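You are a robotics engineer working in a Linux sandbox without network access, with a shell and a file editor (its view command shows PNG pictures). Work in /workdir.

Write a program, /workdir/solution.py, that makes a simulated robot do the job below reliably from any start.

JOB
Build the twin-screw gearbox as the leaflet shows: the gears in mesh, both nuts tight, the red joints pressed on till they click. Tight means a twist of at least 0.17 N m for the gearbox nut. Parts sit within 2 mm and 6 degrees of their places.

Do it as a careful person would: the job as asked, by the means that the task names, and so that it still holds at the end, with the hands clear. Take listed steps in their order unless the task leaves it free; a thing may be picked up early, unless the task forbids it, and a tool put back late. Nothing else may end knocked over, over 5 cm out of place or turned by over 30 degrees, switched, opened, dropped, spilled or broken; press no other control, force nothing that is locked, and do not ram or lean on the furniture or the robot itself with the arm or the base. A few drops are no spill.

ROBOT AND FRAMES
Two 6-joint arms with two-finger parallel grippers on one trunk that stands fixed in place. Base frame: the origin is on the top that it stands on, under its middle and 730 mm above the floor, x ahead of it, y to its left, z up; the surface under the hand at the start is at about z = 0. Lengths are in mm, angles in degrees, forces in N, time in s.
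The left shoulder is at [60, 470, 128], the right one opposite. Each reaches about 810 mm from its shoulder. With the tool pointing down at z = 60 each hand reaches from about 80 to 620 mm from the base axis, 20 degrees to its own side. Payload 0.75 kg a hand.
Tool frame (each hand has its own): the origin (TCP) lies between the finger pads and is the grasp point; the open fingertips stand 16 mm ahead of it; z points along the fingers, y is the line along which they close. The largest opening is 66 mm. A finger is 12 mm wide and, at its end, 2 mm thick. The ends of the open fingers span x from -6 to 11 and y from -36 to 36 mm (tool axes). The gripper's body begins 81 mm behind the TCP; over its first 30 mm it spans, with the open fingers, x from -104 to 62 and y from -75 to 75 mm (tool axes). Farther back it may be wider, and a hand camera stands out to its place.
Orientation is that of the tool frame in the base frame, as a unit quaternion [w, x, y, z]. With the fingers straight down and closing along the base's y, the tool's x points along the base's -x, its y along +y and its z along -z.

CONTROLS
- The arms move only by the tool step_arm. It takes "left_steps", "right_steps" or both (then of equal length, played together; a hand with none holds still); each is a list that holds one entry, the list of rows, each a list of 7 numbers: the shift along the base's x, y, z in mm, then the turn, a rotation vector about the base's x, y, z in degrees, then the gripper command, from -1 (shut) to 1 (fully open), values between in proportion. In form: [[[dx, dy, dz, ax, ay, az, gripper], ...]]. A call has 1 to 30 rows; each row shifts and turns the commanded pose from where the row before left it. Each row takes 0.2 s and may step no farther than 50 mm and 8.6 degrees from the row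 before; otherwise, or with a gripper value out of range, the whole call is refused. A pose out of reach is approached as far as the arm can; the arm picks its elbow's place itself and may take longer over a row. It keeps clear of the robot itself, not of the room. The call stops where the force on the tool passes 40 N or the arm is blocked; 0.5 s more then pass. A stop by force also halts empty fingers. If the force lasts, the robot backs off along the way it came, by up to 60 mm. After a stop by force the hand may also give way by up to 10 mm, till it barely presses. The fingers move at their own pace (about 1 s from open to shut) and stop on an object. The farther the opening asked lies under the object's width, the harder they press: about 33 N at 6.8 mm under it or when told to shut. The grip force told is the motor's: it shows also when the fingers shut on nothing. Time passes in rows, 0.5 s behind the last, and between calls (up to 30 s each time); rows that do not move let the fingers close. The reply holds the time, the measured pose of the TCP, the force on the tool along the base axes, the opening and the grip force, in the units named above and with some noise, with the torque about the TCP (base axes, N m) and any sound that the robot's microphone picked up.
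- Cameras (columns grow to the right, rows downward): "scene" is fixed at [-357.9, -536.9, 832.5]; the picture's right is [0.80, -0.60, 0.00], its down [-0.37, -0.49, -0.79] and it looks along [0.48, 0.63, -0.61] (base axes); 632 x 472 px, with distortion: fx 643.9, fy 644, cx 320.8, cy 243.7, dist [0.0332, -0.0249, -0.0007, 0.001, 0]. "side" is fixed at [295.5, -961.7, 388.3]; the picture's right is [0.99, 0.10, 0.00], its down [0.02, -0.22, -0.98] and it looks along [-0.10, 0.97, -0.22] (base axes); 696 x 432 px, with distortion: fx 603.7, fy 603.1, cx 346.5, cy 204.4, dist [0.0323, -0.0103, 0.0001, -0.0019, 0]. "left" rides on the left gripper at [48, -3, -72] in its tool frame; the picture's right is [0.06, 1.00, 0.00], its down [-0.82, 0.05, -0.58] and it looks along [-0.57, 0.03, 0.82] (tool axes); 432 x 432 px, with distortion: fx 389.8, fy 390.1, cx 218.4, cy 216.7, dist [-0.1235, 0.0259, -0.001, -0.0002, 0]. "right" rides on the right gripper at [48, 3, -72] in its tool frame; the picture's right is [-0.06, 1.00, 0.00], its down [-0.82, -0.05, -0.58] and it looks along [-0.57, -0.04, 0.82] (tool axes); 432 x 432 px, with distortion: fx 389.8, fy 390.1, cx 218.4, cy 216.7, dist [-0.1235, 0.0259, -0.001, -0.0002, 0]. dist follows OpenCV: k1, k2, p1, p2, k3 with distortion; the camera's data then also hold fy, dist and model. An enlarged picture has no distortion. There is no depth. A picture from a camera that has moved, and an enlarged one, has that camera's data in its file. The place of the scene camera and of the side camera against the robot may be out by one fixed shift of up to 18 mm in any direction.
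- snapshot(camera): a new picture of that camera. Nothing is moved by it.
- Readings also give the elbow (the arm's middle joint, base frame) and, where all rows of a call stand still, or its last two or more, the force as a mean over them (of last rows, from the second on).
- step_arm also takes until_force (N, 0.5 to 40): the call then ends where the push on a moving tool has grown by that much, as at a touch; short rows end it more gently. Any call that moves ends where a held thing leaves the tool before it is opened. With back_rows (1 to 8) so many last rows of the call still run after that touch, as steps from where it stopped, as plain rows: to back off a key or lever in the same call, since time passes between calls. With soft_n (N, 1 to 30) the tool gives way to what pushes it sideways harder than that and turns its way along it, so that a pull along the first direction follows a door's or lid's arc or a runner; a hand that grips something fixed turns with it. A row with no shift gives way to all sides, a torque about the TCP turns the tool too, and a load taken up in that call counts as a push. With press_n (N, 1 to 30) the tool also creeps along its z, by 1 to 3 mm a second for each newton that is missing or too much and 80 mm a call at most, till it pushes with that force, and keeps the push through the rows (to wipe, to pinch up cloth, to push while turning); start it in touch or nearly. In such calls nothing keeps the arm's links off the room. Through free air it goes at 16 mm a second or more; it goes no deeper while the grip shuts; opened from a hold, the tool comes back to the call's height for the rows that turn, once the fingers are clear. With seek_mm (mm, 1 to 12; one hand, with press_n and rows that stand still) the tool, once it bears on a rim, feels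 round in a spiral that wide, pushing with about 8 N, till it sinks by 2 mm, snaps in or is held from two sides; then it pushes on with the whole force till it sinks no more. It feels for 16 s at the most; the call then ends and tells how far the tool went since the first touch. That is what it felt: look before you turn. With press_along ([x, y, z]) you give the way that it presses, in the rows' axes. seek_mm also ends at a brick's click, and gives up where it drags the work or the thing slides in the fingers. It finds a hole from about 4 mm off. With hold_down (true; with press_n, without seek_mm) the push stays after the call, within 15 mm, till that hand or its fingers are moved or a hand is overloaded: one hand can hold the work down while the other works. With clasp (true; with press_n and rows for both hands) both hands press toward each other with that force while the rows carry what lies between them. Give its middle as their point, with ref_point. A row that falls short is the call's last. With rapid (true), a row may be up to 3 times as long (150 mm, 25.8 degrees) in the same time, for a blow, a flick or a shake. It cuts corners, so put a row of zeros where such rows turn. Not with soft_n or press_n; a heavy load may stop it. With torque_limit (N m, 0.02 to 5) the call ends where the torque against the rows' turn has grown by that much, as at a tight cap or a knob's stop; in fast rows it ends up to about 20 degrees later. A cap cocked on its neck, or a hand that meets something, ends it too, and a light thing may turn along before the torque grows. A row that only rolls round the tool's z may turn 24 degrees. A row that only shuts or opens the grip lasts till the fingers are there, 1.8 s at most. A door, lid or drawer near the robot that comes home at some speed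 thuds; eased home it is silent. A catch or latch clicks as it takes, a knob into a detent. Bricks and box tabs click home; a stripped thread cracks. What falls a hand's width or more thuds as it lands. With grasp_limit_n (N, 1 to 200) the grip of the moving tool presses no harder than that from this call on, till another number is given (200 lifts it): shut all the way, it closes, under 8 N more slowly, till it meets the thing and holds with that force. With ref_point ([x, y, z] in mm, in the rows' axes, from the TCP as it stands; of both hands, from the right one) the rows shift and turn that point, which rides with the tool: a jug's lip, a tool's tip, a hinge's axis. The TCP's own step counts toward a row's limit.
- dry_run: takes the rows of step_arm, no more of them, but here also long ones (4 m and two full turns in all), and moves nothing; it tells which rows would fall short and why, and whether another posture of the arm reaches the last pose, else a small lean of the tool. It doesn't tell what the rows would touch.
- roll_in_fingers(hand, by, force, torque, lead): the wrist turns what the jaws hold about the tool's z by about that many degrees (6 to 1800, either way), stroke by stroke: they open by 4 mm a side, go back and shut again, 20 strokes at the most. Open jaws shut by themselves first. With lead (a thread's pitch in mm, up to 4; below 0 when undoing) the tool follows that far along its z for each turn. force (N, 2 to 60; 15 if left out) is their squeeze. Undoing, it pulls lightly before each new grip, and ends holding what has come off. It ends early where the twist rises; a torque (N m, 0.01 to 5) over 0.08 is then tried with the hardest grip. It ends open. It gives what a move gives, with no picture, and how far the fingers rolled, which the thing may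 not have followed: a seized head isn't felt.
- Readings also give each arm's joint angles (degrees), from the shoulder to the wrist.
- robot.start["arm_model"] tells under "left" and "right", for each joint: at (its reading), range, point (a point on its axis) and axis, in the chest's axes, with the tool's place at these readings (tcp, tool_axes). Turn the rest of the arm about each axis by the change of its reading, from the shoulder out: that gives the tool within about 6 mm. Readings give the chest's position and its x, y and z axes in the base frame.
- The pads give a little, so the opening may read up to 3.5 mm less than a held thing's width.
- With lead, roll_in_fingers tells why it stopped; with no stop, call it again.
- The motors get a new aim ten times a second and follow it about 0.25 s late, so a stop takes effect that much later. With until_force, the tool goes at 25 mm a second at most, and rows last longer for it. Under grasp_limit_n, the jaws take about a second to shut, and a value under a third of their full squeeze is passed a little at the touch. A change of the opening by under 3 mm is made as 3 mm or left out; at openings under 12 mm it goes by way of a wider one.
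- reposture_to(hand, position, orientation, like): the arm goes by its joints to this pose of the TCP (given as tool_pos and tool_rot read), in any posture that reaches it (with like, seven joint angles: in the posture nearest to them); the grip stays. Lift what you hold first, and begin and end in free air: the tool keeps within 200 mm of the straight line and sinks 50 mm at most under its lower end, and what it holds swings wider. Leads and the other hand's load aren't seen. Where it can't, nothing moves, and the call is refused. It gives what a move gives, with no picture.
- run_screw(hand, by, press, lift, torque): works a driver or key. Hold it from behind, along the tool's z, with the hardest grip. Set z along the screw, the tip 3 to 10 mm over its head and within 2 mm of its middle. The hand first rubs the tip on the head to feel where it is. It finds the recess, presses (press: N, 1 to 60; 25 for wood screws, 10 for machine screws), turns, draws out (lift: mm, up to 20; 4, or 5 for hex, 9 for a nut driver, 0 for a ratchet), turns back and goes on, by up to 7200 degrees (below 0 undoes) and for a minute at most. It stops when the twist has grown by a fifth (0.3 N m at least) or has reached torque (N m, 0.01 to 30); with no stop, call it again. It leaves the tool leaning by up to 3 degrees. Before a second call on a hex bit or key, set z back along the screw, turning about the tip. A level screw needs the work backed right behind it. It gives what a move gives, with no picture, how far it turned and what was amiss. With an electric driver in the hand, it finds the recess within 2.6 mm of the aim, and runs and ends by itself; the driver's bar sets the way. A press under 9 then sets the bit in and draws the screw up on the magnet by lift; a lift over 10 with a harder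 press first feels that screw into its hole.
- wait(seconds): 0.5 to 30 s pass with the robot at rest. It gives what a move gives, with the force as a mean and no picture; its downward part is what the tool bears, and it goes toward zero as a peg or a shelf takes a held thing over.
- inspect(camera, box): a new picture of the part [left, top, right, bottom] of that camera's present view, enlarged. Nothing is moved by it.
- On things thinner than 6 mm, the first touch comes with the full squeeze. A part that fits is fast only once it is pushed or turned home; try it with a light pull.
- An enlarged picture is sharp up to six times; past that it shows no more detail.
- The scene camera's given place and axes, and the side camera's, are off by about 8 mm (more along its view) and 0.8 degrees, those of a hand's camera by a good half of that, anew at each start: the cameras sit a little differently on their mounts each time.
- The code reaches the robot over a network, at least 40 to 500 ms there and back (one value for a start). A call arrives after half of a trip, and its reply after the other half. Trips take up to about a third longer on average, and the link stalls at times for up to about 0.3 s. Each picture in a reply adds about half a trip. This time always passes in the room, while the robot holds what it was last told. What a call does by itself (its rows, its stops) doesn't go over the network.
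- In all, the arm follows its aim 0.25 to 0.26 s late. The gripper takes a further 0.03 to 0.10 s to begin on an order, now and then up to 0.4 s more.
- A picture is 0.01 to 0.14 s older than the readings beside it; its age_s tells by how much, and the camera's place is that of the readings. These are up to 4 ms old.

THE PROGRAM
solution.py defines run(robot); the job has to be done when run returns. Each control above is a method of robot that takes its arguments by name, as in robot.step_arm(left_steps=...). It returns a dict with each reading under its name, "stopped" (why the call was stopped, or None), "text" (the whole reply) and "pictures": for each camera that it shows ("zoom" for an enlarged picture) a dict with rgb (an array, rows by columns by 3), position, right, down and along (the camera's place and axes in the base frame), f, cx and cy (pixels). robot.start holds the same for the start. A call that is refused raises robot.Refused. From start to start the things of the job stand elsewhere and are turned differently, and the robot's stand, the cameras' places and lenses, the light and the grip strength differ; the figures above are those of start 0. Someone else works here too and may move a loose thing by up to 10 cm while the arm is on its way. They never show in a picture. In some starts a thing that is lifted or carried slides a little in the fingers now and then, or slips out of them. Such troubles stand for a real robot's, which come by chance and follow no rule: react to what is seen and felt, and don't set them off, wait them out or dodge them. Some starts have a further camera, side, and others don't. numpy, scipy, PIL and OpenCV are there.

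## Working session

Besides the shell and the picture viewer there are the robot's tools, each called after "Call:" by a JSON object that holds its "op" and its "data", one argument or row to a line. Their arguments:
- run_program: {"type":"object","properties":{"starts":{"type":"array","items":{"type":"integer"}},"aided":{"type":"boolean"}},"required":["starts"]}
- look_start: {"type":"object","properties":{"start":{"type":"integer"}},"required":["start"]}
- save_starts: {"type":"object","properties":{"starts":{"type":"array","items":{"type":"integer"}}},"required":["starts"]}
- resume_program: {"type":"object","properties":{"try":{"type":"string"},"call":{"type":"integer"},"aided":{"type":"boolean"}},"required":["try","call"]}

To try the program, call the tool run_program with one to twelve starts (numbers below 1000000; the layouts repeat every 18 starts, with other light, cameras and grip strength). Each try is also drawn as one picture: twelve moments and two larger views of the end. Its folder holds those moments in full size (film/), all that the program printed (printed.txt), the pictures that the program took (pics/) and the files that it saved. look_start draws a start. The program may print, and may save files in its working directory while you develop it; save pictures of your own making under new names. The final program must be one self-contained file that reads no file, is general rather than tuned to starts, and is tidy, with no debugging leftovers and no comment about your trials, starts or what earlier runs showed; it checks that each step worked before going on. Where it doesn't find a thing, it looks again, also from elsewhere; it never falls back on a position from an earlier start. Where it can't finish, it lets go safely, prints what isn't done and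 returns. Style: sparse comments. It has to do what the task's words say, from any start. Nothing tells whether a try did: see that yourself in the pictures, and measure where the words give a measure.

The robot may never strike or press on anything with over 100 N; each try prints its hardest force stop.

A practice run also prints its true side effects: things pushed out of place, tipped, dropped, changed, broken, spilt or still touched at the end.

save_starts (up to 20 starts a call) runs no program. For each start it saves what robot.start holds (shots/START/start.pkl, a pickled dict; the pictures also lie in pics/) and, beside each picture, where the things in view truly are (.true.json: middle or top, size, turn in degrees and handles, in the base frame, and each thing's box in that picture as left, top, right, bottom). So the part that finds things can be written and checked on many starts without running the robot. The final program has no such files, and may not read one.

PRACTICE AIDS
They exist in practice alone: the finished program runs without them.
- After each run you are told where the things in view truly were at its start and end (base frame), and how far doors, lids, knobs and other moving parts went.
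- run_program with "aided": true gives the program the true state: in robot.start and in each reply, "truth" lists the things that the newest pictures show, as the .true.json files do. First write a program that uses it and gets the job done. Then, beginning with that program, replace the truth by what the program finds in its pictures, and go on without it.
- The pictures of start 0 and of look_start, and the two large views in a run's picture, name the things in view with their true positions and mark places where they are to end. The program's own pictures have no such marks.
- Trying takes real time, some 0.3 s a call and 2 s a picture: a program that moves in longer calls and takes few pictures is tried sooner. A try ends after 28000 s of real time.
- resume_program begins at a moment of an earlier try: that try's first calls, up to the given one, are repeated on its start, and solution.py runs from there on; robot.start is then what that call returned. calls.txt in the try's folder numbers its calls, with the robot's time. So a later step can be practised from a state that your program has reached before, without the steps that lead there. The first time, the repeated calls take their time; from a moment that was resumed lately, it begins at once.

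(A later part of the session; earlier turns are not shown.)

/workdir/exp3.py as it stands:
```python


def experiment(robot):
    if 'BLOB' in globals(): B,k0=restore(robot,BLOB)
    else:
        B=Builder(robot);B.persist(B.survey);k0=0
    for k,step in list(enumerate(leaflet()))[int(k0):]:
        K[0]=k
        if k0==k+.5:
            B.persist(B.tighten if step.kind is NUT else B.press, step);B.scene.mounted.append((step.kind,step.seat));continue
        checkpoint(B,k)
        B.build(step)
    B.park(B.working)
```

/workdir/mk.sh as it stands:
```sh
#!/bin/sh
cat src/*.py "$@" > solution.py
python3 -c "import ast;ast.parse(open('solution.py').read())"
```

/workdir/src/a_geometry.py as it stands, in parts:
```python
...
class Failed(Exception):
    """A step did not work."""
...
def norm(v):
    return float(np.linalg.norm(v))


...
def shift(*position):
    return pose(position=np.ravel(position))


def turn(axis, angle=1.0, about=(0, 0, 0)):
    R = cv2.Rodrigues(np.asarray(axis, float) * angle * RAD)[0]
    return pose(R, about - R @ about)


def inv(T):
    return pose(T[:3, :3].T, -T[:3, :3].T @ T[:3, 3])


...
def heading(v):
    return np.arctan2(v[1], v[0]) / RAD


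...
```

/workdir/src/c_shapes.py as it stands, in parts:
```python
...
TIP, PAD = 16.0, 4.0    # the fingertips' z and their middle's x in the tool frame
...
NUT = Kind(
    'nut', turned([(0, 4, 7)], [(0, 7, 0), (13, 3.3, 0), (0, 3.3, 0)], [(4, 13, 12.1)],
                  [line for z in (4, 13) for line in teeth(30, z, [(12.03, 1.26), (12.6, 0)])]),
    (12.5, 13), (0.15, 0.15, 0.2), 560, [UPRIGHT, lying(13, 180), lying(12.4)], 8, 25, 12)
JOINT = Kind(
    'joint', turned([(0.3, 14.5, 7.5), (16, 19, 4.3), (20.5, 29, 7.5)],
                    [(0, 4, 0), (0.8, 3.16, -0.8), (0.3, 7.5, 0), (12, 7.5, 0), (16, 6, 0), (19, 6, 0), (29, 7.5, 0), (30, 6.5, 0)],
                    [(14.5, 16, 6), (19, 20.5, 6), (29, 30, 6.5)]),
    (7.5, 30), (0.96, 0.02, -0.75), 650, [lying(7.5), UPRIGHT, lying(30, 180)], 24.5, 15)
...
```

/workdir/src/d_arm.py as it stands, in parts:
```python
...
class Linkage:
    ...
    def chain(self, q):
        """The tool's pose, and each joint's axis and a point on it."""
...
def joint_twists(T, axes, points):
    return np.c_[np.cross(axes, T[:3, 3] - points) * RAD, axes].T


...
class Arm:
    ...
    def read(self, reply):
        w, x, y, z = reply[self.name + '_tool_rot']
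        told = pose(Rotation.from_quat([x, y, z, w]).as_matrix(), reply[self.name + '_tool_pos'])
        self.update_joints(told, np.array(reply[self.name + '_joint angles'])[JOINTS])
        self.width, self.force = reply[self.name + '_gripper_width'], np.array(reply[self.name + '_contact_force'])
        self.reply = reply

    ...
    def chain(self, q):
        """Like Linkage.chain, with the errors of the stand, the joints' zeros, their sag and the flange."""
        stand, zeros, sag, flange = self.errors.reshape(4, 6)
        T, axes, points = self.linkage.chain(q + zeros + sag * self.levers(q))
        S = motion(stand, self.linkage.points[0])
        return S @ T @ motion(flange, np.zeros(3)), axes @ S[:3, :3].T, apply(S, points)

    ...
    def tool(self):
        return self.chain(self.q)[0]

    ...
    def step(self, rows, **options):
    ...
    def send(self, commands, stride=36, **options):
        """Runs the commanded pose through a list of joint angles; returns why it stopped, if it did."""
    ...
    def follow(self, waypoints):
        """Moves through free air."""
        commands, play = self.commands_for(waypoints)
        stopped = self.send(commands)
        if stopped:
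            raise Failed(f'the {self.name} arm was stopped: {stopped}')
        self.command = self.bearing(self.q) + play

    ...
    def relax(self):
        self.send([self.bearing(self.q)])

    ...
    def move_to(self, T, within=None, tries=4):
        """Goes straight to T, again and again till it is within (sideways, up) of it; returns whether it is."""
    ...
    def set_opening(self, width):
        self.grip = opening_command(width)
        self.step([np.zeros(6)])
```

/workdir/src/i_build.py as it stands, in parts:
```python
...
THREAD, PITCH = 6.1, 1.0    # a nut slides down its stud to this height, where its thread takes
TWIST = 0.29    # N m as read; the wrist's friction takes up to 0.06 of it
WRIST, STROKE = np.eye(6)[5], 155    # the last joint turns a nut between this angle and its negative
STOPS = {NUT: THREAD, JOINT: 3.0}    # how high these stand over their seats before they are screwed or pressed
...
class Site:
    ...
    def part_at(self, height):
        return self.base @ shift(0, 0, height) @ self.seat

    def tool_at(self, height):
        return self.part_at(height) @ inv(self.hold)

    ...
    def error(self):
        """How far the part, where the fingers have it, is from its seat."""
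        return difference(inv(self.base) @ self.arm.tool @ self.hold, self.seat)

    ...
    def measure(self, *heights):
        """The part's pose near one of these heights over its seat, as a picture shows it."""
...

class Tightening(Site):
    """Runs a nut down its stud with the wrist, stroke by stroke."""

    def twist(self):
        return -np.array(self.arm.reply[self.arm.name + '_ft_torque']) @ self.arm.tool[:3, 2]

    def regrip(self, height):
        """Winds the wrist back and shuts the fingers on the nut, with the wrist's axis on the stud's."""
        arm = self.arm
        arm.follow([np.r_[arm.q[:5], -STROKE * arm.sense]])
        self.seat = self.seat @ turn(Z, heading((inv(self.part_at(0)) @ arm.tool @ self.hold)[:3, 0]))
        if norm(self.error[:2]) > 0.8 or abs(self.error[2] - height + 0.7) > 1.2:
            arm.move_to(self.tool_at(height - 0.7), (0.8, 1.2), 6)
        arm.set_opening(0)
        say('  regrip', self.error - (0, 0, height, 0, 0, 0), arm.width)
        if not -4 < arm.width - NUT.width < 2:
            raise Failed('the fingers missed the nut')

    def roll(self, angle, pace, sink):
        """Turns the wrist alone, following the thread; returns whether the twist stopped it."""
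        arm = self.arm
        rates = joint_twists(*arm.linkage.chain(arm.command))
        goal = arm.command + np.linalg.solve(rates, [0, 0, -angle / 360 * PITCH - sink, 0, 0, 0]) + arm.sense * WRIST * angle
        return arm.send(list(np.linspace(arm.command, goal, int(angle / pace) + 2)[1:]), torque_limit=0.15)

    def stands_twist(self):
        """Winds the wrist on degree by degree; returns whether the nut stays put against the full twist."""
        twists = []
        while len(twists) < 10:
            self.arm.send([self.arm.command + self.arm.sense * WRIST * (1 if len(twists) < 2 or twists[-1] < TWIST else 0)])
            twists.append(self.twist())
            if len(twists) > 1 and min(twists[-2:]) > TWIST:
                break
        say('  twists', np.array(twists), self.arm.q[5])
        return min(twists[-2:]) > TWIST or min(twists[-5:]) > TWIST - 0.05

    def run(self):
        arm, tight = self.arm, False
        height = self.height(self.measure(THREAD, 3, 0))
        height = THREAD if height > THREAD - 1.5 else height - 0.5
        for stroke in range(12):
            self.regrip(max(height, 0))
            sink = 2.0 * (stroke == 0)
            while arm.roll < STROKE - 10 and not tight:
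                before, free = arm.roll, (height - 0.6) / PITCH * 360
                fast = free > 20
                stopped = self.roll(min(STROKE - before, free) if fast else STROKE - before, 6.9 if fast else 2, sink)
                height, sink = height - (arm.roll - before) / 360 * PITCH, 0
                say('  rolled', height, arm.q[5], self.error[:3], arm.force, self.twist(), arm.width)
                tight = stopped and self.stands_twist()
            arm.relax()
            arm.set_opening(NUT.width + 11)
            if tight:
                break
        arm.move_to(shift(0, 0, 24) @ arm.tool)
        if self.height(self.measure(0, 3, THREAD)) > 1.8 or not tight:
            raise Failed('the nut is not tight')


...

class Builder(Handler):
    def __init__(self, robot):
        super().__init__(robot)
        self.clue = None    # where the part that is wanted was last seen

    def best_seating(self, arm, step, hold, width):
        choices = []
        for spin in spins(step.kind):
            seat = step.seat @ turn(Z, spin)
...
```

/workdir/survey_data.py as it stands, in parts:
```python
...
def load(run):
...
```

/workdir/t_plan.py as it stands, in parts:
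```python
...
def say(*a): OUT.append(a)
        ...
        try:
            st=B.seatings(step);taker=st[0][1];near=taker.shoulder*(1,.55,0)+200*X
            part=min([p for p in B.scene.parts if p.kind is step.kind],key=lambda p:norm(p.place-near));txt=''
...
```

```bash
cd /workdir && grep -n roll_in runs/015_start0/calls.txt | cut -c1-400; grep -n -B8 -A12 "roll_in" runs/015_start0/solution.py | cut -c1-200 | head -60; tail -30 runs/015_start0/printed.txt | cut -c1-400; python3 - <<'E'
import pickle
L=pickle.load(open('runs/015_start0/log.pkl','rb'))
for t in L.get('texts',[]):
    if t[1]=='roll_in_fingers': print(t)
E
```

```text
363:363 749.1 s roll_in_fingers
364:364 810.8 s roll_in_fingers
365:365 869.3 s roll_in_fingers
396:396 986.0 s roll_in_fingers
397:397 1050.6 s roll_in_fingers
398:398 1118.3 s roll_in_fingers
399:399 1212.4 s roll_in_fingers
1491-        say('  seat', self.error, self.arm.force, self.arm.width)
1492-        return True
1493-
1494-    def screw(self):
1495-        arm = self.arm
1496-        arm.push_to(self.tool_at(self.gates[0] - 4))
1497-        say('  touch', self.error, arm.force)
1498-        for _ in range(6):
1499:            arm.read(arm.robot.roll_in_fingers(hand=arm.name, by=1800, force=15, torque=0.25, lead=1))
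1500-            say('  roll', self.error, arm.q, arm.width, arm.reply['stopped'], '|', arm.reply['text'][:300], list(arm.reply))
1501-            if arm.reply['stopped']:
1502-                break
1503-        arm.command = arm.q
1504-        return True
1505-
1506-    def press(self):
1507-        arm = self.arm
1508-        for force in (10, 20, 30):
1509-            arm.step([np.zeros(6)] * 8, press_n=force, press_along=[0, 0, -1])
1510-            say('  press', self.error, arm.force, arm.reply['stopped'], '|', arm.reply['text'][:200], [l for l in arm.reply['text'].split('\n') if 'click' in l])
1511-
[468]   base 0.67 811 [ 0.8   0.27  0.51 -0.06  0.21  0.03]
[470]   hold [ 0.03  0.   -0.01 -0.    0.02 -0.  ]
[470]   base 0.7 381 [ 0.11  0.13  0.44 -0.02 -0.04  0.03]
[471]   line [-0.11 -0.58  2.15  0.05 -0.18  0.47]
[472]   line [-1.29 -0.08  0.01  0.14  0.04 -0.  ]
[473]   line [-0.08 -0.73  8.6  -0.43 -0.07 -0.38]
[474]   line [0.64 1.23 2.99 0.22 0.11 0.29]
[475]   line [-0.17 -0.88  1.54  0.06  0.11 -0.18]
[476]   line [ 0.14 -0.07  7.76 -0.27 -0.21 -0.05]
[477]   line [0.37 0.88 3.12 0.14 0.03 0.13]
[478]   line [-0.46 -1.22  1.36 -0.02  0.04 -0.01]
[479]   gate 29 [-0.8  -0.44 23.48 -0.18  0.16 -0.43] [ 0.  -0.9  2.6]
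[480]   gate 7 [ 0.87  0.05  2.25 -0.24 -0.09  0.08] [ 1.6 -1.9  3.3]
[481]   seat [-0.2  -0.12 -0.16 -0.23 -0.08  0.26] [ 1.1 -0.9 13. ] 15.7
[482]   hold [ 0.01  0.01  0.14 -0.13  0.32  0.  ]
[482]   base 0.62 248 [ 0.17 -0.04  0.31 -0.03 -0.09 -0.02]
[482]   seen [ 0.23 -0.03 -0.53  0.07 -0.05  0.33]
[486]   base 0.56 285 [-0.26  0.01 -0.75  0.02  0.09  0.06]
[486]   placed 0.83 [-0.03 -0.31  0.03  0.1  -0.27  0.  ]
Traceback (most recent call last):
  File "solution.py", line 1663, in run
    try: _main(robot)
         ~~~~~^^^^^^^
  File "solution.py", line 1596, in experiment
    if not B.left.load: B.fetch(step)
                        ~~~~~~~^^^^^^
  File "solution.py", line 1567, in fetch
    raise Failed(f'the {step.kind.name} cannot be grasped')
<run_path>.Failed: the joint cannot be grasped
calls 489 clock 1382.3 cpu 62
(363, 'roll_in_fingers', {'hand': 'left', 'by': 1800, 'force': 15, 'torque': 0.25, 'lead': 1}, 'clock: 749.1\nleft_tool_pos: [298.9, 33.5, 124.1]\nleft_tool_rot: [-0.045, 0.959, -0.278, -0.011]\nleft_contact_force: [4.1, -8.7, 2.8]\nleft_mean force: [4.39, -9.47, 3.54]\nleft_ft_torque: [0.05, -0.01, -0.03]\nleft_gripper_width: 56.3\nleft_finger_force: 0.0\nleft_joint angles: [62.4, 33.3, 0.0, 61.1, -2.7, 90.2, -149.8]\nleft_elbow: [159.0, 280.0, 345.9]\nright_tool_pos: [313.2, -464.2, 321.3]\nright_tool_rot: [0.021, 0.003, 1.0, 0.0]\nright_contact_force: [-0.4, -0.4, 0.1]\nright_mean force: [-0.05, -0.08, 0.01]\nright_ft_torque: [0.0, 0.0, -0.04]\nright_gripper_width: 65.9\nright_finger_force: 0.0\nright_joint angles: [1.3, -19.0, 0.0, 91.6, 0.0, 105.0, 1.6]\nright_elbow: [17.9, -470.9, 430.9]\nchest position: [0.1, 0.0, 128.0]\nchest axes: [[1.0, 0.0, 0.0], [0.0, 1.0, 0.0], [0.0, 0.0, 1.0]]\nfingers rolled: 865.0\nstrokes: 7')
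(364, 'roll_in_fingers', {'hand': 'left', 'by': 1800, 'force': 15, 'torque': 0.25, 'lead': 1}, 'clock: 810.8\nleft_tool_pos: [301.8, 35.8, 124.6]\nleft_tool_rot: [-0.046, 0.875, -0.481, -0.023]\nleft_contact_force: [-2.6, 4.4, -0.8]\nleft_mean force: [-0.84, 1.9, 0.16]\nleft_ft_torque: [-0.09, -0.03, 0.03]\nleft_gripper_width: 56.6\nleft_finger_force: 0.0\nleft_joint angles: [62.0, 33.5, 0.0, 60.7, -2.9, 90.8, -175.4]\nleft_elbow: [161.0, 280.1, 345.0]\nright_tool_pos: [313.2, -464.2, 321.3]\nright_tool_rot: [0.021, 0.003, 1.0, 0.0]\nright_contact_force: [-1.0, 0.2, 0.5]\nright_mean force: [0.07, 0.06, -0.15]\nright_ft_torque: [-0.01, 0.02, 0.01]\nright_gripper_width: 65.9\nright_finger_force: 0.0\nright_joint angles: [1.3, -19.0, 0.0, 91.6, 0.0, 105.0, 1.6]\nright_elbow: [17.9, -470.9, 430.9]\nchest position: [0.1, 0.0, 128.0]\nchest axes: [[1.0, 0.0, 0.0], [0.0, 1.0, 0.0], [0.0, 0.0, 1.0]]\nfingers rolled: 393.0\nstrokes: 5')
(365, 'roll_in_fingers', {'hand': 'left', 'by': 1800, 'force': 15, 'torque': 0.25, 'lead': 1}, 'clock: 869.3\nleft_tool_pos: [302.2, 38.4, 146.9]\nleft_tool_rot: [-0.063, 0.941, 0.332, 0.021]\nleft_contact_force: [-2.4, 4.7, -2.9]\nleft_ft_torque: [-0.24, -0.04, -0.04]\nleft_gripper_width: 65.9\nleft_finger_force: 0.0\nleft_joint angles: [62.1, 34.3, 0.0, 55.2, -3.5, 97.3, -79.3]\nleft_elbow: [162.0, 276.9, 341.9]\nright_tool_pos: [313.2, -464.2, 321.3]\nright_tool_rot: [0.021, 0.003, 1.0, 0.0]\nright_contact_force: [-0.4, 0.9, -0.6]\nright_ft_torque: [0.01, -0.05, 0.03]\nright_gripper_width: 65.9\nright_finger_force: 0.0\nright_joint angles: [1.3, -19.0, 0.0, 91.6, 0.0, 105.0, 1.6]\nright_elbow: [17.9, -470.9, 430.9]\nchest position: [0.1, 0.0, 128.0]\nchest axes: [[1.0, 0.0, 0.0], [0.0, 1.0, 0.0], [0.0, 0.0, 1.0]]\nstopped: the force on the tool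 changed by as much as was asked; the commanded pose is now the measured one\nfingers rolled: 160.0\nstrokes: 2')
(396, 'roll_in_fingers', {'hand': 'left', 'by': 1800, 'force': 15, 'torque': 0.25, 'lead': 1}, 'clock: 986.0\nleft_tool_pos: [300.3, 205.0, 134.6]\nleft_tool_rot: [-0.037, 0.976, -0.215, -0.016]\nleft_contact_force: [-0.7, 1.4, -0.1]\nleft_mean force: [0.49, -0.97, 0.45]\nleft_ft_torque: [-0.1, 0.01, 0.03]\nleft_gripper_width: 56.6\nleft_finger_force: 0.1\nleft_joint angles: [49.1, 4.9, 0.0, 102.2, -2.4, 76.9, -155.2]\nleft_elbow: [116.0, 406.0, 422.0]\nright_tool_pos: [313.2, -464.2, 321.3]\nright_tool_rot: [0.021, 0.003, 1.0, 0.0]\nright_contact_force: [0.6, 0.6, -0.6]\nright_mean force: [0.09, 0.16, 0.03]\nright_ft_torque: [0.01, 0.0, -0.03]\nright_gripper_width: 65.9\nright_finger_force: 0.1\nright_joint angles: [1.3, -19.0, 0.0, 91.6, 0.0, 105.0, 1.6]\nright_elbow: [17.9, -470.9, 430.9]\nchest position: [0.1, 0.0, 128.0]\nchest axes: [[1.0, 0.0, 0.0], [0.0, 1.0, 0.0], [0.0, 0.0, 1.0]]\nfingers rolled: 840.0\nstrokes: 6')
(397, 'roll_in_fingers', {'hand': 'left', 'by': 1800, 'force': 15, 'torque': 0.25, 'lead': 1}, 'clock: 1050.6\nleft_tool_pos: [297.4, 204.8, 135.1]\nleft_tool_rot: [-0.035, 0.979, -0.201, -0.018]\nleft_contact_force: [0.9, -1.5, -0.5]\nleft_mean force: [1.06, -1.65, 0.44]\nleft_ft_torque: [0.08, 0.01, 0.01]\nleft_gripper_width: 65.9\nleft_finger_force: 0.0\nleft_joint angles: [49.2, 4.5, 0.0, 102.6, -2.0, 76.9, -153.4]\nleft_elbow: [114.1, 406.9, 422.0]\nright_tool_pos: [313.2, -464.2, 321.3]\nright_tool_rot: [0.021, 0.003, 1.0, 0.0]\nright_contact_force: [-0.3, 0.5, -0.1]\nright_mean force: [-0.03, 0.01, 0.05]\nright_ft_torque: [-0.03, -0.03, -0.01]\nright_gripper_width: 65.9\nright_finger_force: 0.1\nright_joint angles: [1.3, -19.0, 0.0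, 91.6, 0.0, 105.0, 1.6]\nright_elbow: [17.9, -470.9, 430.9]\nchest position: [0.1, 0.0, 128.0]\nchest axes: [[1.0, 0.0, 0.0], [0.0, 1.0, 0.0], [0.0, 0.0, 1.0]]\nfingers rolled: 540.0\nstrokes: 4')
(398, 'roll_in_fingers', {'hand': 'left', 'by': 1800, 'force': 15, 'torque': 0.25, 'lead': 1}, 'clock: 1118.3\nleft_tool_pos: [298.9, 205.5, 133.6]\nleft_tool_rot: [-0.036, 0.983, -0.178, -0.015]\nleft_contact_force: [0.8, 0.7, -0.6]\nleft_mean force: [0.62, -0.5, -0.26]\nleft_ft_torque: [-0.05, 0.02, 0.0]\nleft_gripper_width: 36.5\nleft_finger_force: 0.1\nleft_joint angles: [49.1, 4.7, 0.0, 102.7, -2.2, 76.6, -150.8]\nleft_elbow: [114.8, 406.9, 422.1]\nright_tool_pos: [313.2, -464.2, 321.3]\nright_tool_rot: [0.021, 0.003, 1.0, 0.0]\nright_contact_force: [0.4, -0.4, 0.0]\nright_mean force: [-0.16, -0.25, 0.06]\nright_ft_torque: [0.0, 0.04, 0.0]\nright_gripper_width: 65.9\nright_finger_force: 0.0\nright_joint angles: [1.3, -19.0, 0.0, 91.6, 0.0, 105.0, 1.6]\nright_elbow: [17.9, -470.9, 430.9]\nchest position: [0.1, 0.0, 128.0]\nchest axes: [[1.0, 0.0, 0.0], [0.0, 1.0, 0.0], [0.0, 0.0, 1.0]]\nfingers rolled: 480.0\nstrokes: 8')
(399, 'roll_in_fingers', {'hand': 'left', 'by': 1800, 'force': 15, 'torque': 0.25, 'lead': 1}, 'clock: 1212.4\nleft_tool_pos: [303.0, 209.1, 138.2]\nleft_tool_rot: [-0.035, 0.983, 0.182, 0.002]\nleft_contact_force: [-1.5, 2.1, 0.8]\nleft_mean force: [-1.2, 2.46, 0.66]\nleft_ft_torque: [0.05, -0.06, -0.05]\nleft_gripper_width: 0.0\nleft_finger_force: 23.5\nleft_joint angles: [48.3, 4.0, 0.0, 102.6, -2.3, 76.7, -110.1]\nleft_elbow: [114.0, 410.1, 423.1]\nright_tool_pos: [313.2, -464.2, 321.3]\nright_tool_rot: [0.021, 0.003, 1.0, 0.0]\nright_contact_force: [-0.5, 0.2, 0.3]\nright_mean force: [-0.01, 0.02, -0.13]\nright_ft_torque: [-0.01, 0.03, 0.01]\nright_gripper_width: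 65.9\nright_finger_force: 0.1\nright_joint angles: [1.3, -19.0, 0.0, 91.6, 0.0, 105.0, 1.6]\nright_elbow: [17.9, -470.9, 430.9]\nchest position: [0.1, 0.0, 128.0]\nchest axes: [[1.0, 0.0, 0.0], [0.0, 1.0, 0.0], [0.0, 0.0, 1.0]]\nfingers rolled: 497.0\nstrokes: 4\nstopped: the grip shut on nothing')
```

```bash
cd /workdir && python3 - <<'E'
import re
s=open('src/i_build.py').read()
a=s.index('class Tightening(Site):'); b=s.index('class Builder(Handler):')
new='''class Tightening(Site):
    """Runs a nut down its stud with the wrist, stroke by stroke, and tightens it."""

    def twist(self):
        return -np.array(self.arm.reply[self.arm.name + '_ft_torque']) @ self.arm.tool[:3, 2]

    def grip(self, height, pad):
        """Winds the wrist back and shuts the fingers so that the nut lies at x = pad between them."""
        arm = self.arm
        self.hold = shift(pad - self.hold[0, 3], 0, 0) @ self.hold
        arm.follow([np.r_[arm.q[:5], -STROKE * arm.sense]])
        self.seat = self.seat @ turn(Z, heading((inv(self.part_at(0)) @ arm.tool @ self.hold)[:3, 0]))
        if norm(self.error[:2]) > 0.8 or abs(self.error[2] - height + 0.7) > 1.2:
            arm.move_to(self.tool_at(height - 0.7), (0.8, 1.2), 6)
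        arm.set_opening(0)
        say('  grip', self.error - (0, 0, height, 0, 0, 0), arm.width, arm.reply[arm.name + '_finger_force'])
        if not self.gripping():
            raise Failed('the fingers missed the nut')

    def gripping(self):
        return -4 < self.arm.width - NUT.width < 2 and norm(self.error[:2]) < 3

    def release(self):
        self.arm.relax()
        self.arm.set_opening(NUT.width + 11)

    def roll(self, angle, pace, sink=0):
        """Turns the wrist alone, following the thread; returns whether the nut resists."""
        arm = self.arm
        rates = joint_twists(*arm.linkage.chain(arm.command))
        goal = arm.command + np.linalg.solve(rates, [0, 0, -angle / 360 * PITCH - sink, 0, 0, 0]) + arm.sense * WRIST * angle
        stopped = arm.send(list(np.linspace(arm.command, goal, int(angle / pace) + 2)[1:]), torque_limit=0.15)
        return bool(stopped) or self.twist() > 0.15

    def run_down(self, height, sink):
        """One stroke, slow near the seat; returns the nut's new height and whether it resists."""
        arm, resists = self.arm, False
        self.grip(max(height, 0), -arm.errors[18])
        while arm.roll < STROKE - 10 and self.gripping() and not resists:
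            before, free = arm.roll, (height - 0.6) / PITCH * 360
            resists = self.roll(min(STROKE - before, max(free, 52)), 6.9 if free > 52 else 2, sink)
            height, sink = height - (arm.roll - before) / 360 * PITCH, 0
            say('  rolled', height, arm.roll, self.error[:3], arm.force, self.twist(), arm.width)
        self.release()
        return height, resists

    def cinch(self, height):
        """Turns the nut on by small steps, held in the pads' middle; returns the twist that it took."""
        arm, twists, best = self.arm, [0, 0, 0], 0
        self.grip(max(height, 0), PAD)
        while len(twists) < 19 and self.gripping() and best < TWIST:
            arm.send([arm.command + arm.sense * WRIST * 1.5])
            twists.append(self.twist())
            best = max(best, np.mean(twists[-4:]))
        say('  twists', best, np.array(twists[3:]), self.error[:3], arm.force)
        self.release()
        return best

    def run(self):
        height = self.height(self.measure(THREAD, 3, 0))
        height, twists = THREAD if height > THREAD - 1.5 else height - 0.5, []
        for stroke in range(16):
            if twists and twists[-1] > 0.15:
                resists = True
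            else:
                height, resists = self.run_down(height, 2.0 * (stroke == 0))
            if resists:
                twists.append(self.cinch(height))
                if twists[-1] >= TWIST or sum(twist > LEAST_TWIST for twist in twists) > 2:
                    break
        self.arm.move_to(shift(0, 0, 24) @ self.arm.tool)
        if self.height(self.measure(0, 3, THREAD)) > 1.8 or max(twists, default=0) < LEAST_TWIST:
            raise Failed('the nut is not tight')


class Pressing(Site):
    """Presses a joint home with the shut fingertips."""

    def run(self):
        arm = self.arm
        height = self.height(self.measure(STOPS[JOINT], 0))
        arm.set_opening(0)
        arm.move_to(self.tool_at(height + 4), (1, 2))
        for force in (8, 14, 22, 30):
            arm.step([np.zeros(6)] * 8, press_n=force, press_along=[0, 0, -1])
            say('  press', force, self.error, arm.force, arm.reply['stopped'], '|', [l for l in arm.reply['text'].split('\\n') if not l.startswith(('left_', 'right_', 'chest'))])
        arm.move_to(self.tool_at(self.hover))
        arm.set_opening(30)
        self.measure(0, 3)


'''
s=s[:a]+new+s[b:]
s=s.replace("TWIST = 0.29    # N m as read; the wrist's friction takes up to 0.06 of it","TWIST, LEAST_TWIST = 0.28, 0.225    # N m as read: wanted, and enough where the pads slip; the wrist's friction takes 0.05")
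open('src/i_build.py','w').write(s)
E
sed -i 's/st=B.seatings(step);taker=st\[0\]\[1\]/st=B.ways_in(step);taker=st[0].arm/' t_plan.py
(python3 t_plan.py 0 1 2 3 4 5 6 7 8 > /tmp/p1.txt 2>&1 &) ; python3 t_plan.py 9 10 11 12 13 14 15 16 17 > /tmp/p2.txt 2>&1; sleep 5; cat /tmp/p1.txt /tmp/p2.txt
```

```text
0 (290, 110) 23s bu:(0) bu:(4) la:(0) la:L-20(5) sm:(1) sm:(0) sl:(0) sl:(0) ba:(1) nu:(0) nu:(0) bu:L+10(13) bu:R+0(8)>(0) jo:L+45(17) jo:R+45(14)
1 (290, 110) 20s bu:(0) bu:(0) la:(0) la:(0) sm:L-10(5) sm:(1) sl:(0) sl:(0) ba:(1) nu:(0) nu:R+0(8)>(0) bu:L+10(6) bu:R+0(8)>(0) jo:L+45(14) jo:R-45(13)
2 (240, 110) 27s bu:(1) bu:(4) la:(2) la:(0) sm:(2) sm:(0) sl:(0) sl:(0) ba:(1) nu:(0) nu:(0) bu:R+10(7) bu:L+10(9) jo:L+90(22)>L+45(12) jo:L+90(24)>L+45(13)
3 (240, 60) 28s bu:(0) bu:(0) la:(0) la:(1) sm:(2) sm:(0) sl:L-10(3) sl:L-10(3) ba:(1) nu:(0) nu:R+0(12)>(0) bu:R+0(1) bu:R+0(13)>(0) jo:L-45(22) jo:R-45(21)
4 (340, 60) 43s bu:(0) bu:(0) la:(0) la:(0) sm:(1) sm:L+10(3) sl:L-10(4) sl:(0) ba:(1) nu:R+0(1) nu:(1) bu:R+10(7) bu:R+0(9)>(0) jo:L+90(23)>L-45(13) jo:R-45(17)
5 (340, 60) 22s bu:(0) bu:(0) la:L-20(5) la:(0) sm:(1) sm:(0) sl:L-10(4) sl:(0) ba:(1) nu:R+0(1) nu:R+0(8)>(0) bu:(9) bu:R+0(7)>(0) jo:L-45(13) jo:L-45(12)
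6 (340, 60) 24s bu:(0) bu:(0) la:(3) la:(0) sm:(1) sm:(0) sl:L-10(4) sl:(0) ba:L+10(4) nu:R+0(1) nu:(0) bu:R+10(7) bu:R+0(7)>(0) jo:L+45(19) jo:R+90(24)>L-45(13)
7 (340, 60) 27s bu:(0) bu:(0) la:(0) la:(0) sm:(1) sm:(0) sl:L-10(4) sl:(0) ba:L+10(4) nu:L-15(11)>R+0(1) nu:(0) bu:(0) bu:R+0(8)>(0) jo:L-90(22)>L+45(12) jo:R+90(24)>L-45(13)
9 (340, 60) 23s bu:(0) bu:(0) la:(0) la:(0) sm:(3) sm:(0) sl:L-10(4) sl:(0) ba:(3) nu:R+0(1) nu:L+15(11)>(0) bu:(0) bu:R+0(7)>(0) jo:L+75(26)>L-45(13) jo:L-45(12)
10 (340, 60) 21s bu:(0) bu:(0) la:(5) la:(0) sm:(1) sm:(0) sl:L-10(4) sl:(0) ba:(1) nu:R+0(1) nu:(0) bu:(3) bu:R+0(8)>(0) jo:L+45(18) jo:L-45(19)
11 (340, 60) 23s bu:(0) bu:(0) la:(0) la:(0) sm:(1) sm:(0) sl:L-10(4) sl:(0) ba:(1) nu:R+0(1) nu:(0) bu:(0) bu:R+0(8)>(0) jo:L+45(23) jo:L+75(33)>L+45(12)
12 (340, 60) 29s bu:(0) bu:(0) la:(0) la:R+0(7)>(0) sm:(1) sm:(0) sl:R+10(4) sl:(0) ba:(1) nu:R+0(1) nu:R+0(8)>(0) bu:(0) bu:L+15(11)>(0) jo:L+90(22)>L-45(14) jo:R-90(23)>L-45(12)
13 (340, 110) 21s bu:(0) bu:(0) la:(0) la:(0) sm:L-10(4) sm:(0) sl:(0) sl:(0) ba:(1) nu:(0) nu:R+0(8)>(0) bu:(0) bu:R+0(7)>(0) jo:L+90(24)>L+45(12) jo:L-45(13)
14 (340, 60) 26s bu:(1) bu:(0) la:(0) la:(0) sm:(1) sm:(0) sl:L-10(4) sl:(0) ba:R+20(7) nu:R+0(3) nu:(10) bu:(0) bu:R+0(7)>(0) jo:L+105(25)>L+45(12) jo:L-45(12)
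15 (340, 60) 23s bu:(0) bu:(0) la:L-10(3) la:(0) sm:(1) sm:(0) sl:L-10(4) sl:(0) ba:(1) nu:R+0(1) nu:R+15(11)>(0) bu:(0) bu:(5) jo:R+45(18) jo:L+45(18)
16 (340, 260) 22s bu:(0) bu:(0) la:(0) la:(0) sm:(0) sm:(0) sl:(0) sl:(0) ba:L-10(3) nu:(0) nu:(0) bu:(0) bu:(0) jo:L-105(24)>L+45(12) jo:L-45(20)
17 (340, 60) 21s bu:(0) bu:(0) la:(0) la:(0) sm:(1) sm:(0) sl:R+10(4) sl:(0) ba:(1) nu:R+0(1) nu:L+15(10)>(0) bu:(0) bu:R+15(12)>(0) jo:R+45(16) jo:R-45(13)
```

```bash
cd /workdir && tail -1 /tmp/p1.txt | cut -c1-250; ./mk.sh exp3.py dbg.py
```

```text
7 (340, 60) 27s bu:(0) bu:(0) la:(0) la:(0) sm:(1) sm:(0) sl:L-10(4) sl:(0) ba:L+10(4) nu:L-15(11)>R+0(1) nu:(0) bu:(0) bu:R+0(8)>(0) jo:L-90(22)>L+45(12) jo:R+90(24)>L-45(13)
```

Call:
{"op": "run_program", "data": {
  "starts": [0,1,10,16]
}}

```text
start 0: the program ran to its end; ended at 1931 s after 870 calls; force stops 0; side effects: none; picture: runs/022_start0/film.png
truly, at the start (base frame, mm): bronze bush middle [151.0, 178.0, 8.0], turned -98.0 degrees; bronze bush middle [178.0, 369.0, 8.0], turned -99.0 degrees; bronze bush middle [403.0, -59.0, 8.0], turned 109.0 degrees; bronze bush middle [341.0, 140.0, 8.0], turned 62.0 degrees; large gear middle [7.0, 318.0, 32.0], turned 69.0 degrees; small gear middle [224.0, 231.0, 6.0], turned 165.0 degrees; spacer sleeve middle [70.0, 117.0, 14.0], turned -158.0 degrees; large gear middle [396.0, 375.0, 32.0], turned -164.0 degrees; small gear middle [174.0, 299.0, 6.0], turned -115.0 degrees; spacer sleeve middle [367.0, 233.0, 14.0], turned -91.0 degrees; bearing bar middle [434.0, 206.0, 17.0], turned -99.0 degrees; gearbox nut middle [191.0, 6.0, 7.0], turned -36.0 degrees; drive joint middle [211.0, 142.0, 8.0], turned -110.0 degrees; gearbox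 nut middle [381.0, 62.0, 7.0], turned -121.0 degrees; drive joint middle [151.0, -124.0, 8.0], turned -24.0 degrees; pump nut middle [270.0, -295.0, 96.0], turned -90.0 degrees
truly, at the end (base frame, mm): bronze bush middle [290.0, 152.0, 75.0], turned -80.0 degrees; bronze bush middle [290.0, 68.0, 75.0], turned -32.0 degrees; bronze bush middle [290.0, 152.0, 110.0], turned -169.0 degrees; bronze bush middle [290.0, 68.0, 110.0], turned -93.0 degrees; large gear middle [290.0, 152.0, 100.0], turned 64.0 degrees; small gear middle [290.0, 100.0, 88.0], turned 66.0 degrees; spacer sleeve middle [291.0, 194.0, 88.0], turned -84.0 degrees; large gear middle [290.0, 68.0, 100.0], turned -175.0 degrees; small gear middle [290.0, 120.0, 88.0], turned -50.0 degrees; spacer sleeve middle [290.0, 26.0, 88.0], turned 42.0 degrees; bearing bar middle [290.0, 110.0, 106.0], turned 90.0 degrees; gearbox nut middle [290.0, 194.0, 116.0], turned -28.0 degrees; drive joint middle [290.0, 152.0, 135.0], turned 100.0 degrees; gearbox nut middle [290.0, 26.0, 116.0], turned -147.0 degrees; drive joint middle [290.0, 68.0, 135.0], turned 81.0 degrees; pump nut middle [270.0, -295.0, 96.0], turned -90.0 degrees
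Trying again: the left arm was stopped: stopped in row 6 (left hand): the held thing left the tool; the commanded pose is now the measured one.
Trying again: the joint cannot be grasped.
Trying again: the joint cannot be grasped.
Trying again: the joint does not show in the fingers.
Trying again: the joint does not show in the fingers.
Trying again: the joint does not go in.
calls 870 clock 1930.9 cpu 113

start 1: the program ran to its end; ended at 696 s after 316 calls; force stops 0; side effects: none; picture: runs/022_start1/film.png
truly, at the start (base frame, mm): bronze bush middle [265.0, -80.0, 8.0], turned 167.0 degrees; bronze bush middle [249.0, -139.0, 8.0], turned 26.0 degrees; bronze bush middle [23.0, 254.0, 8.0], turned -171.0 degrees; bronze bush middle [221.0, -2.0, 8.0], turned -154.0 degrees; large gear middle [341.0, 453.0, 32.0], turned -178.0 degrees; small gear middle [371.0, 37.0, 6.0], turned -50.0 degrees; spacer sleeve middle [435.0, 454.0, 14.0], turned 56.0 degrees; large gear middle [395.0, 312.0, 32.0], turned 149.0 degrees; small gear middle [193.0, 456.0, 6.0], turned -70.0 degrees; spacer sleeve middle [360.0, 185.0, 14.0], turned -112.0 degrees; bearing bar middle [424.0, 156.0, 17.0], turned -84.0 degrees; gearbox nut middle [200.0, 218.0, 7.0], turned 161.0 degrees; drive joint middle [433.0, -41.0, 8.0], turned -109.0 degrees; gearbox nut middle [380.0, -33.0, 7.0], turned -172.0 degrees; drive joint middle [176.0, -6.0, 8.0], turned 141.0 degrees; pump nut middle [270.0, -205.0, 96.0], turned -90.0 degrees
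truly, at the end (base frame, mm): bronze bush middle [290.0, 152.0, 75.0], turned -133.0 degrees; bronze bush middle [249.0, -139.0, 8.0], turned 26.0 degrees; bronze bush middle [23.0, 254.0, 8.0], turned -171.0 degrees; bronze bush middle [290.0, 68.0, 75.0], turned 68.0 degrees; large gear middle [290.0, 153.0, 100.0], turned 154.0 degrees; small gear middle [290.0, 121.0, 88.0], turned -154.0 degrees; spacer sleeve middle [290.0, 26.0, 88.0], turned 38.0 degrees; large gear middle [290.0, 68.0, 100.0], turned -33.0 degrees; small gear middle [290.0, 100.0, 88.0], turned 13.0 degrees; spacer sleeve middle [360.0, 185.0, 14.0], turned -112.0 degrees; bearing bar middle [424.0, 156.0, 17.0], turned -84.0 degrees; gearbox nut middle [200.0, 218.0, 7.0], turned 161.0 degrees; drive joint middle [433.0, -41.0, 8.0], turned -109.0 degrees; gearbox nut middle [380.0, -33.0, 7.0], turned -172.0 degrees; drive joint middle [176.0, -6.0, 8.0], turned 141.0 degrees; gear holder middle [290.0, 335.0, 10.0], turned -90.0 degrees
Trying again: the sleeve cannot be grasped.
Trying again: the sleeve cannot be grasped.
Trying again: the sleeve cannot be grasped.
Trying again: the sleeve cannot be grasped.
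Trying again: the sleeve cannot be grasped.
Trying again: the sleeve cannot be grasped.
Trying again: the sleeve cannot be grasped.
Trying again: the sleeve cannot be grasped.
Trying again: the sleeve cannot be grasped.
Traceback (most recent call last):
  File "solution.py", line 1759, in mount
    grasp, direct = self.plan(part, ways, 6 + 10 * moves + 6 * (step.kind is JOINT))
                    ~~~~~~~~~^^^^^^^^^^^^^^^^^^^^^^^^^^^^^^^^^^^^^^^^^^^^^^^^^^^^^^^
  File "solution.py", line 1748, in plan
    raise Failed(f'the {part.kind.name} cannot be grasped')
<run_path>.Failed: the sleeve cannot be grasped
calls 316 clock 695.1 cpu 115

start 10: the program ran to its end; ended at 1881 s after 958 calls; force stops 3, the hardest at 42 N; side effects: gear joint is still touched; picture: runs/022_start10/film.png
truly, at the start (base frame, mm): bronze bush middle [420.0, -54.0, 8.0], turned 131.0 degrees; bronze bush middle [88.0, 174.0, 8.0], turned 174.0 degrees; bronze bush middle [242.0, -77.0, 8.0], turned 153.0 degrees; bronze bush middle [390.0, 188.0, 8.0], turned -51.0 degrees; large gear middle [313.0, 413.0, 32.0], turned 49.0 degrees; small gear middle [473.0, 335.0, 6.0], turned 13.0 degrees; spacer sleeve middle [444.0, 222.0, 14.0], turned -40.0 degrees; large gear middle [321.0, 191.0, 27.0], turned -156.0 degrees; small gear middle [429.0, 285.0, 6.0], turned 165.0 degrees; spacer sleeve middle [498.0, 231.0, 14.0], turned -22.0 degrees; bearing bar middle [462.0, 92.0, 17.0], turned -102.0 degrees; gearbox nut middle [177.0, 107.0, 7.0], turned -11.0 degrees; drive joint middle [415.0, -150.0, 8.0], turned 111.0 degrees; gearbox nut middle [147.0, -8.0, 7.0], turned -142.0 degrees; drive joint middle [236.0, 145.0, 8.0], turned 36.0 degrees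; pump nut middle [320.0, -255.0, 96.0], turned -90.0 degrees
truly, at the end (base frame, mm): bronze bush middle [340.0, 102.0, 110.0], turned 130.0 degrees; bronze bush middle [340.0, 102.0, 75.0], turned 69.0 degrees; bronze bush middle [340.0, 17.0, 110.0], turned 22.0 degrees; bronze bush middle [340.0, 18.0, 75.0], turned -17.0 degrees; large gear middle [340.0, 18.0, 100.0], turned 47.0 degrees; small gear middle [340.0, 71.0, 88.0], turned -131.0 degrees; spacer sleeve middle [340.0, -24.0, 88.0], turned 94.0 degrees; large gear middle [340.0, 102.0, 100.0], turned -167.0 degrees; small gear middle [340.0, 50.0, 88.0], turned -114.0 degrees; spacer sleeve middle [340.0, 144.0, 88.0], turned -171.0 degrees; bearing bar middle [340.0, 59.0, 106.0], turned -90.0 degrees; gearbox nut middle [340.0, 144.0, 116.0], turned -154.0 degrees; drive joint middle [341.0, 17.0, 165.0], turned 106.0 degrees; gearbox nut middle [340.0, -24.0, 116.0], turned -69.0 degrees; drive joint middle [340.0, 18.0, 135.0], turned -137.0 degrees; bar rest middle [466.0, 112.0, 7.0], turned -102.0 degrees
Trying again: the joint does not show at its place.
Trying again: the left arm was stopped: stopped in row 4 (left hand): the held thing left the tool; the commanded pose is now the measured one.
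Trying again: the right arm was stopped: stopped in row 4 (right hand): the force on the tool passed its limit at 40 N (the readings are from after the stop); the commanded pose is now the measured one.
Trying again: the joint slid in the fingers.
Trying again: the left arm was stopped: stopped in row 4 (left hand): the force on the tool passed its limit at 42 N (the readings are from after the stop); the commanded pose is now the measured one.
Trying again: the left arm was stopped: out of reach.
Trying again: the left arm was stopped: stopped in row 4 (left hand): the force on the tool passed its limit at 41 N (the readings are from after the stop); the commanded pose is now the measured one.
Traceback (most recent call last):
  File "solution.py", line 1601, in run
    self.sight()
    ~~~~~~~~~~^^
  File "solution.py", line 1548, in sight
    raise Failed(f'the {self.kind.name} slid in the fingers')
<run_path>.Failed: the joint slid in the fingers
calls 958 clock 1880.4 cpu 111

start 16: the program ran to its end; ended at 1432 s after 748 calls; force stops 0; side effects: none; picture: runs/022_start16/film.png
truly, at the start (base frame, mm): bronze bush middle [238.0, 165.0, 8.0], turned 53.0 degrees; bronze bush middle [386.0, 127.0, 8.0], turned -120.0 degrees; bronze bush middle [220.0, 391.0, 8.0], turned -128.0 degrees; bronze bush middle [482.0, 318.0, 8.0], turned 87.0 degrees; large gear middle [493.0, 598.0, 32.0], turned -84.0 degrees; small gear middle [207.0, 495.0, 6.0], turned 87.0 degrees; spacer sleeve middle [211.0, 310.0, 14.0], turned -149.0 degrees; large gear middle [164.0, 586.0, 32.0], turned 74.0 degrees; small gear middle [470.0, 463.0, 6.0], turned 116.0 degrees; spacer sleeve middle [260.0, 367.0, 14.0], turned -125.0 degrees;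 bearing bar middle [430.0, 217.0, 17.0], turned -91.0 degrees; gearbox nut middle [430.0, 52.0, 7.0], turned -19.0 degrees; drive joint middle [234.0, 36.0, 8.0], turned 100.0 degrees; gearbox nut middle [231.0, 243.0, 7.0], turned 135.0 degrees; drive joint middle [318.0, 86.0, 8.0], turned 86.0 degrees; beacon mast middle [372.0, -607.0, 31.0], turned -90.0 degrees
truly, at the end (base frame, mm): bronze bush middle [340.0, 218.0, 75.0], turned -172.0 degrees; bronze bush middle [340.0, 218.0, 110.0], turned 29.0 degrees; bronze bush middle [340.0, 302.0, 75.0], turned 172.0 degrees; bronze bush middle [340.0, 302.0, 110.0], turned -61.0 degrees; large gear middle [340.0, 302.0, 100.0], turned 104.0 degrees; small gear middle [340.0, 270.0, 88.0], turned -3.0 degrees; spacer sleeve middle [340.0, 176.0, 88.0], turned 16.0 degrees; large gear middle [340.0, 218.0, 100.0], turned 58.0 degrees; small gear middle [340.0, 249.0, 88.0], turned -114.0 degrees; spacer sleeve middle [341.0, 344.0, 88.0], turned 101.0 degrees; bearing bar middle [340.0, 260.0, 106.0], turned 90.0 degrees; gearbox nut middle [340.0, 344.0, 116.0], turned -152.0 degrees; drive joint middle [340.0, 302.0, 135.0], turned -108.0 degrees; gearbox nut middle [340.0, 176.0, 116.0], turned -125.0 degrees; drive joint middle [340.0, 218.0, 135.0], turned -138.0 degrees; gear holder middle [340.0, 485.0, 10.0], turned -90.0 degrees
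calls 748 clock 1432.1 cpu 98
```

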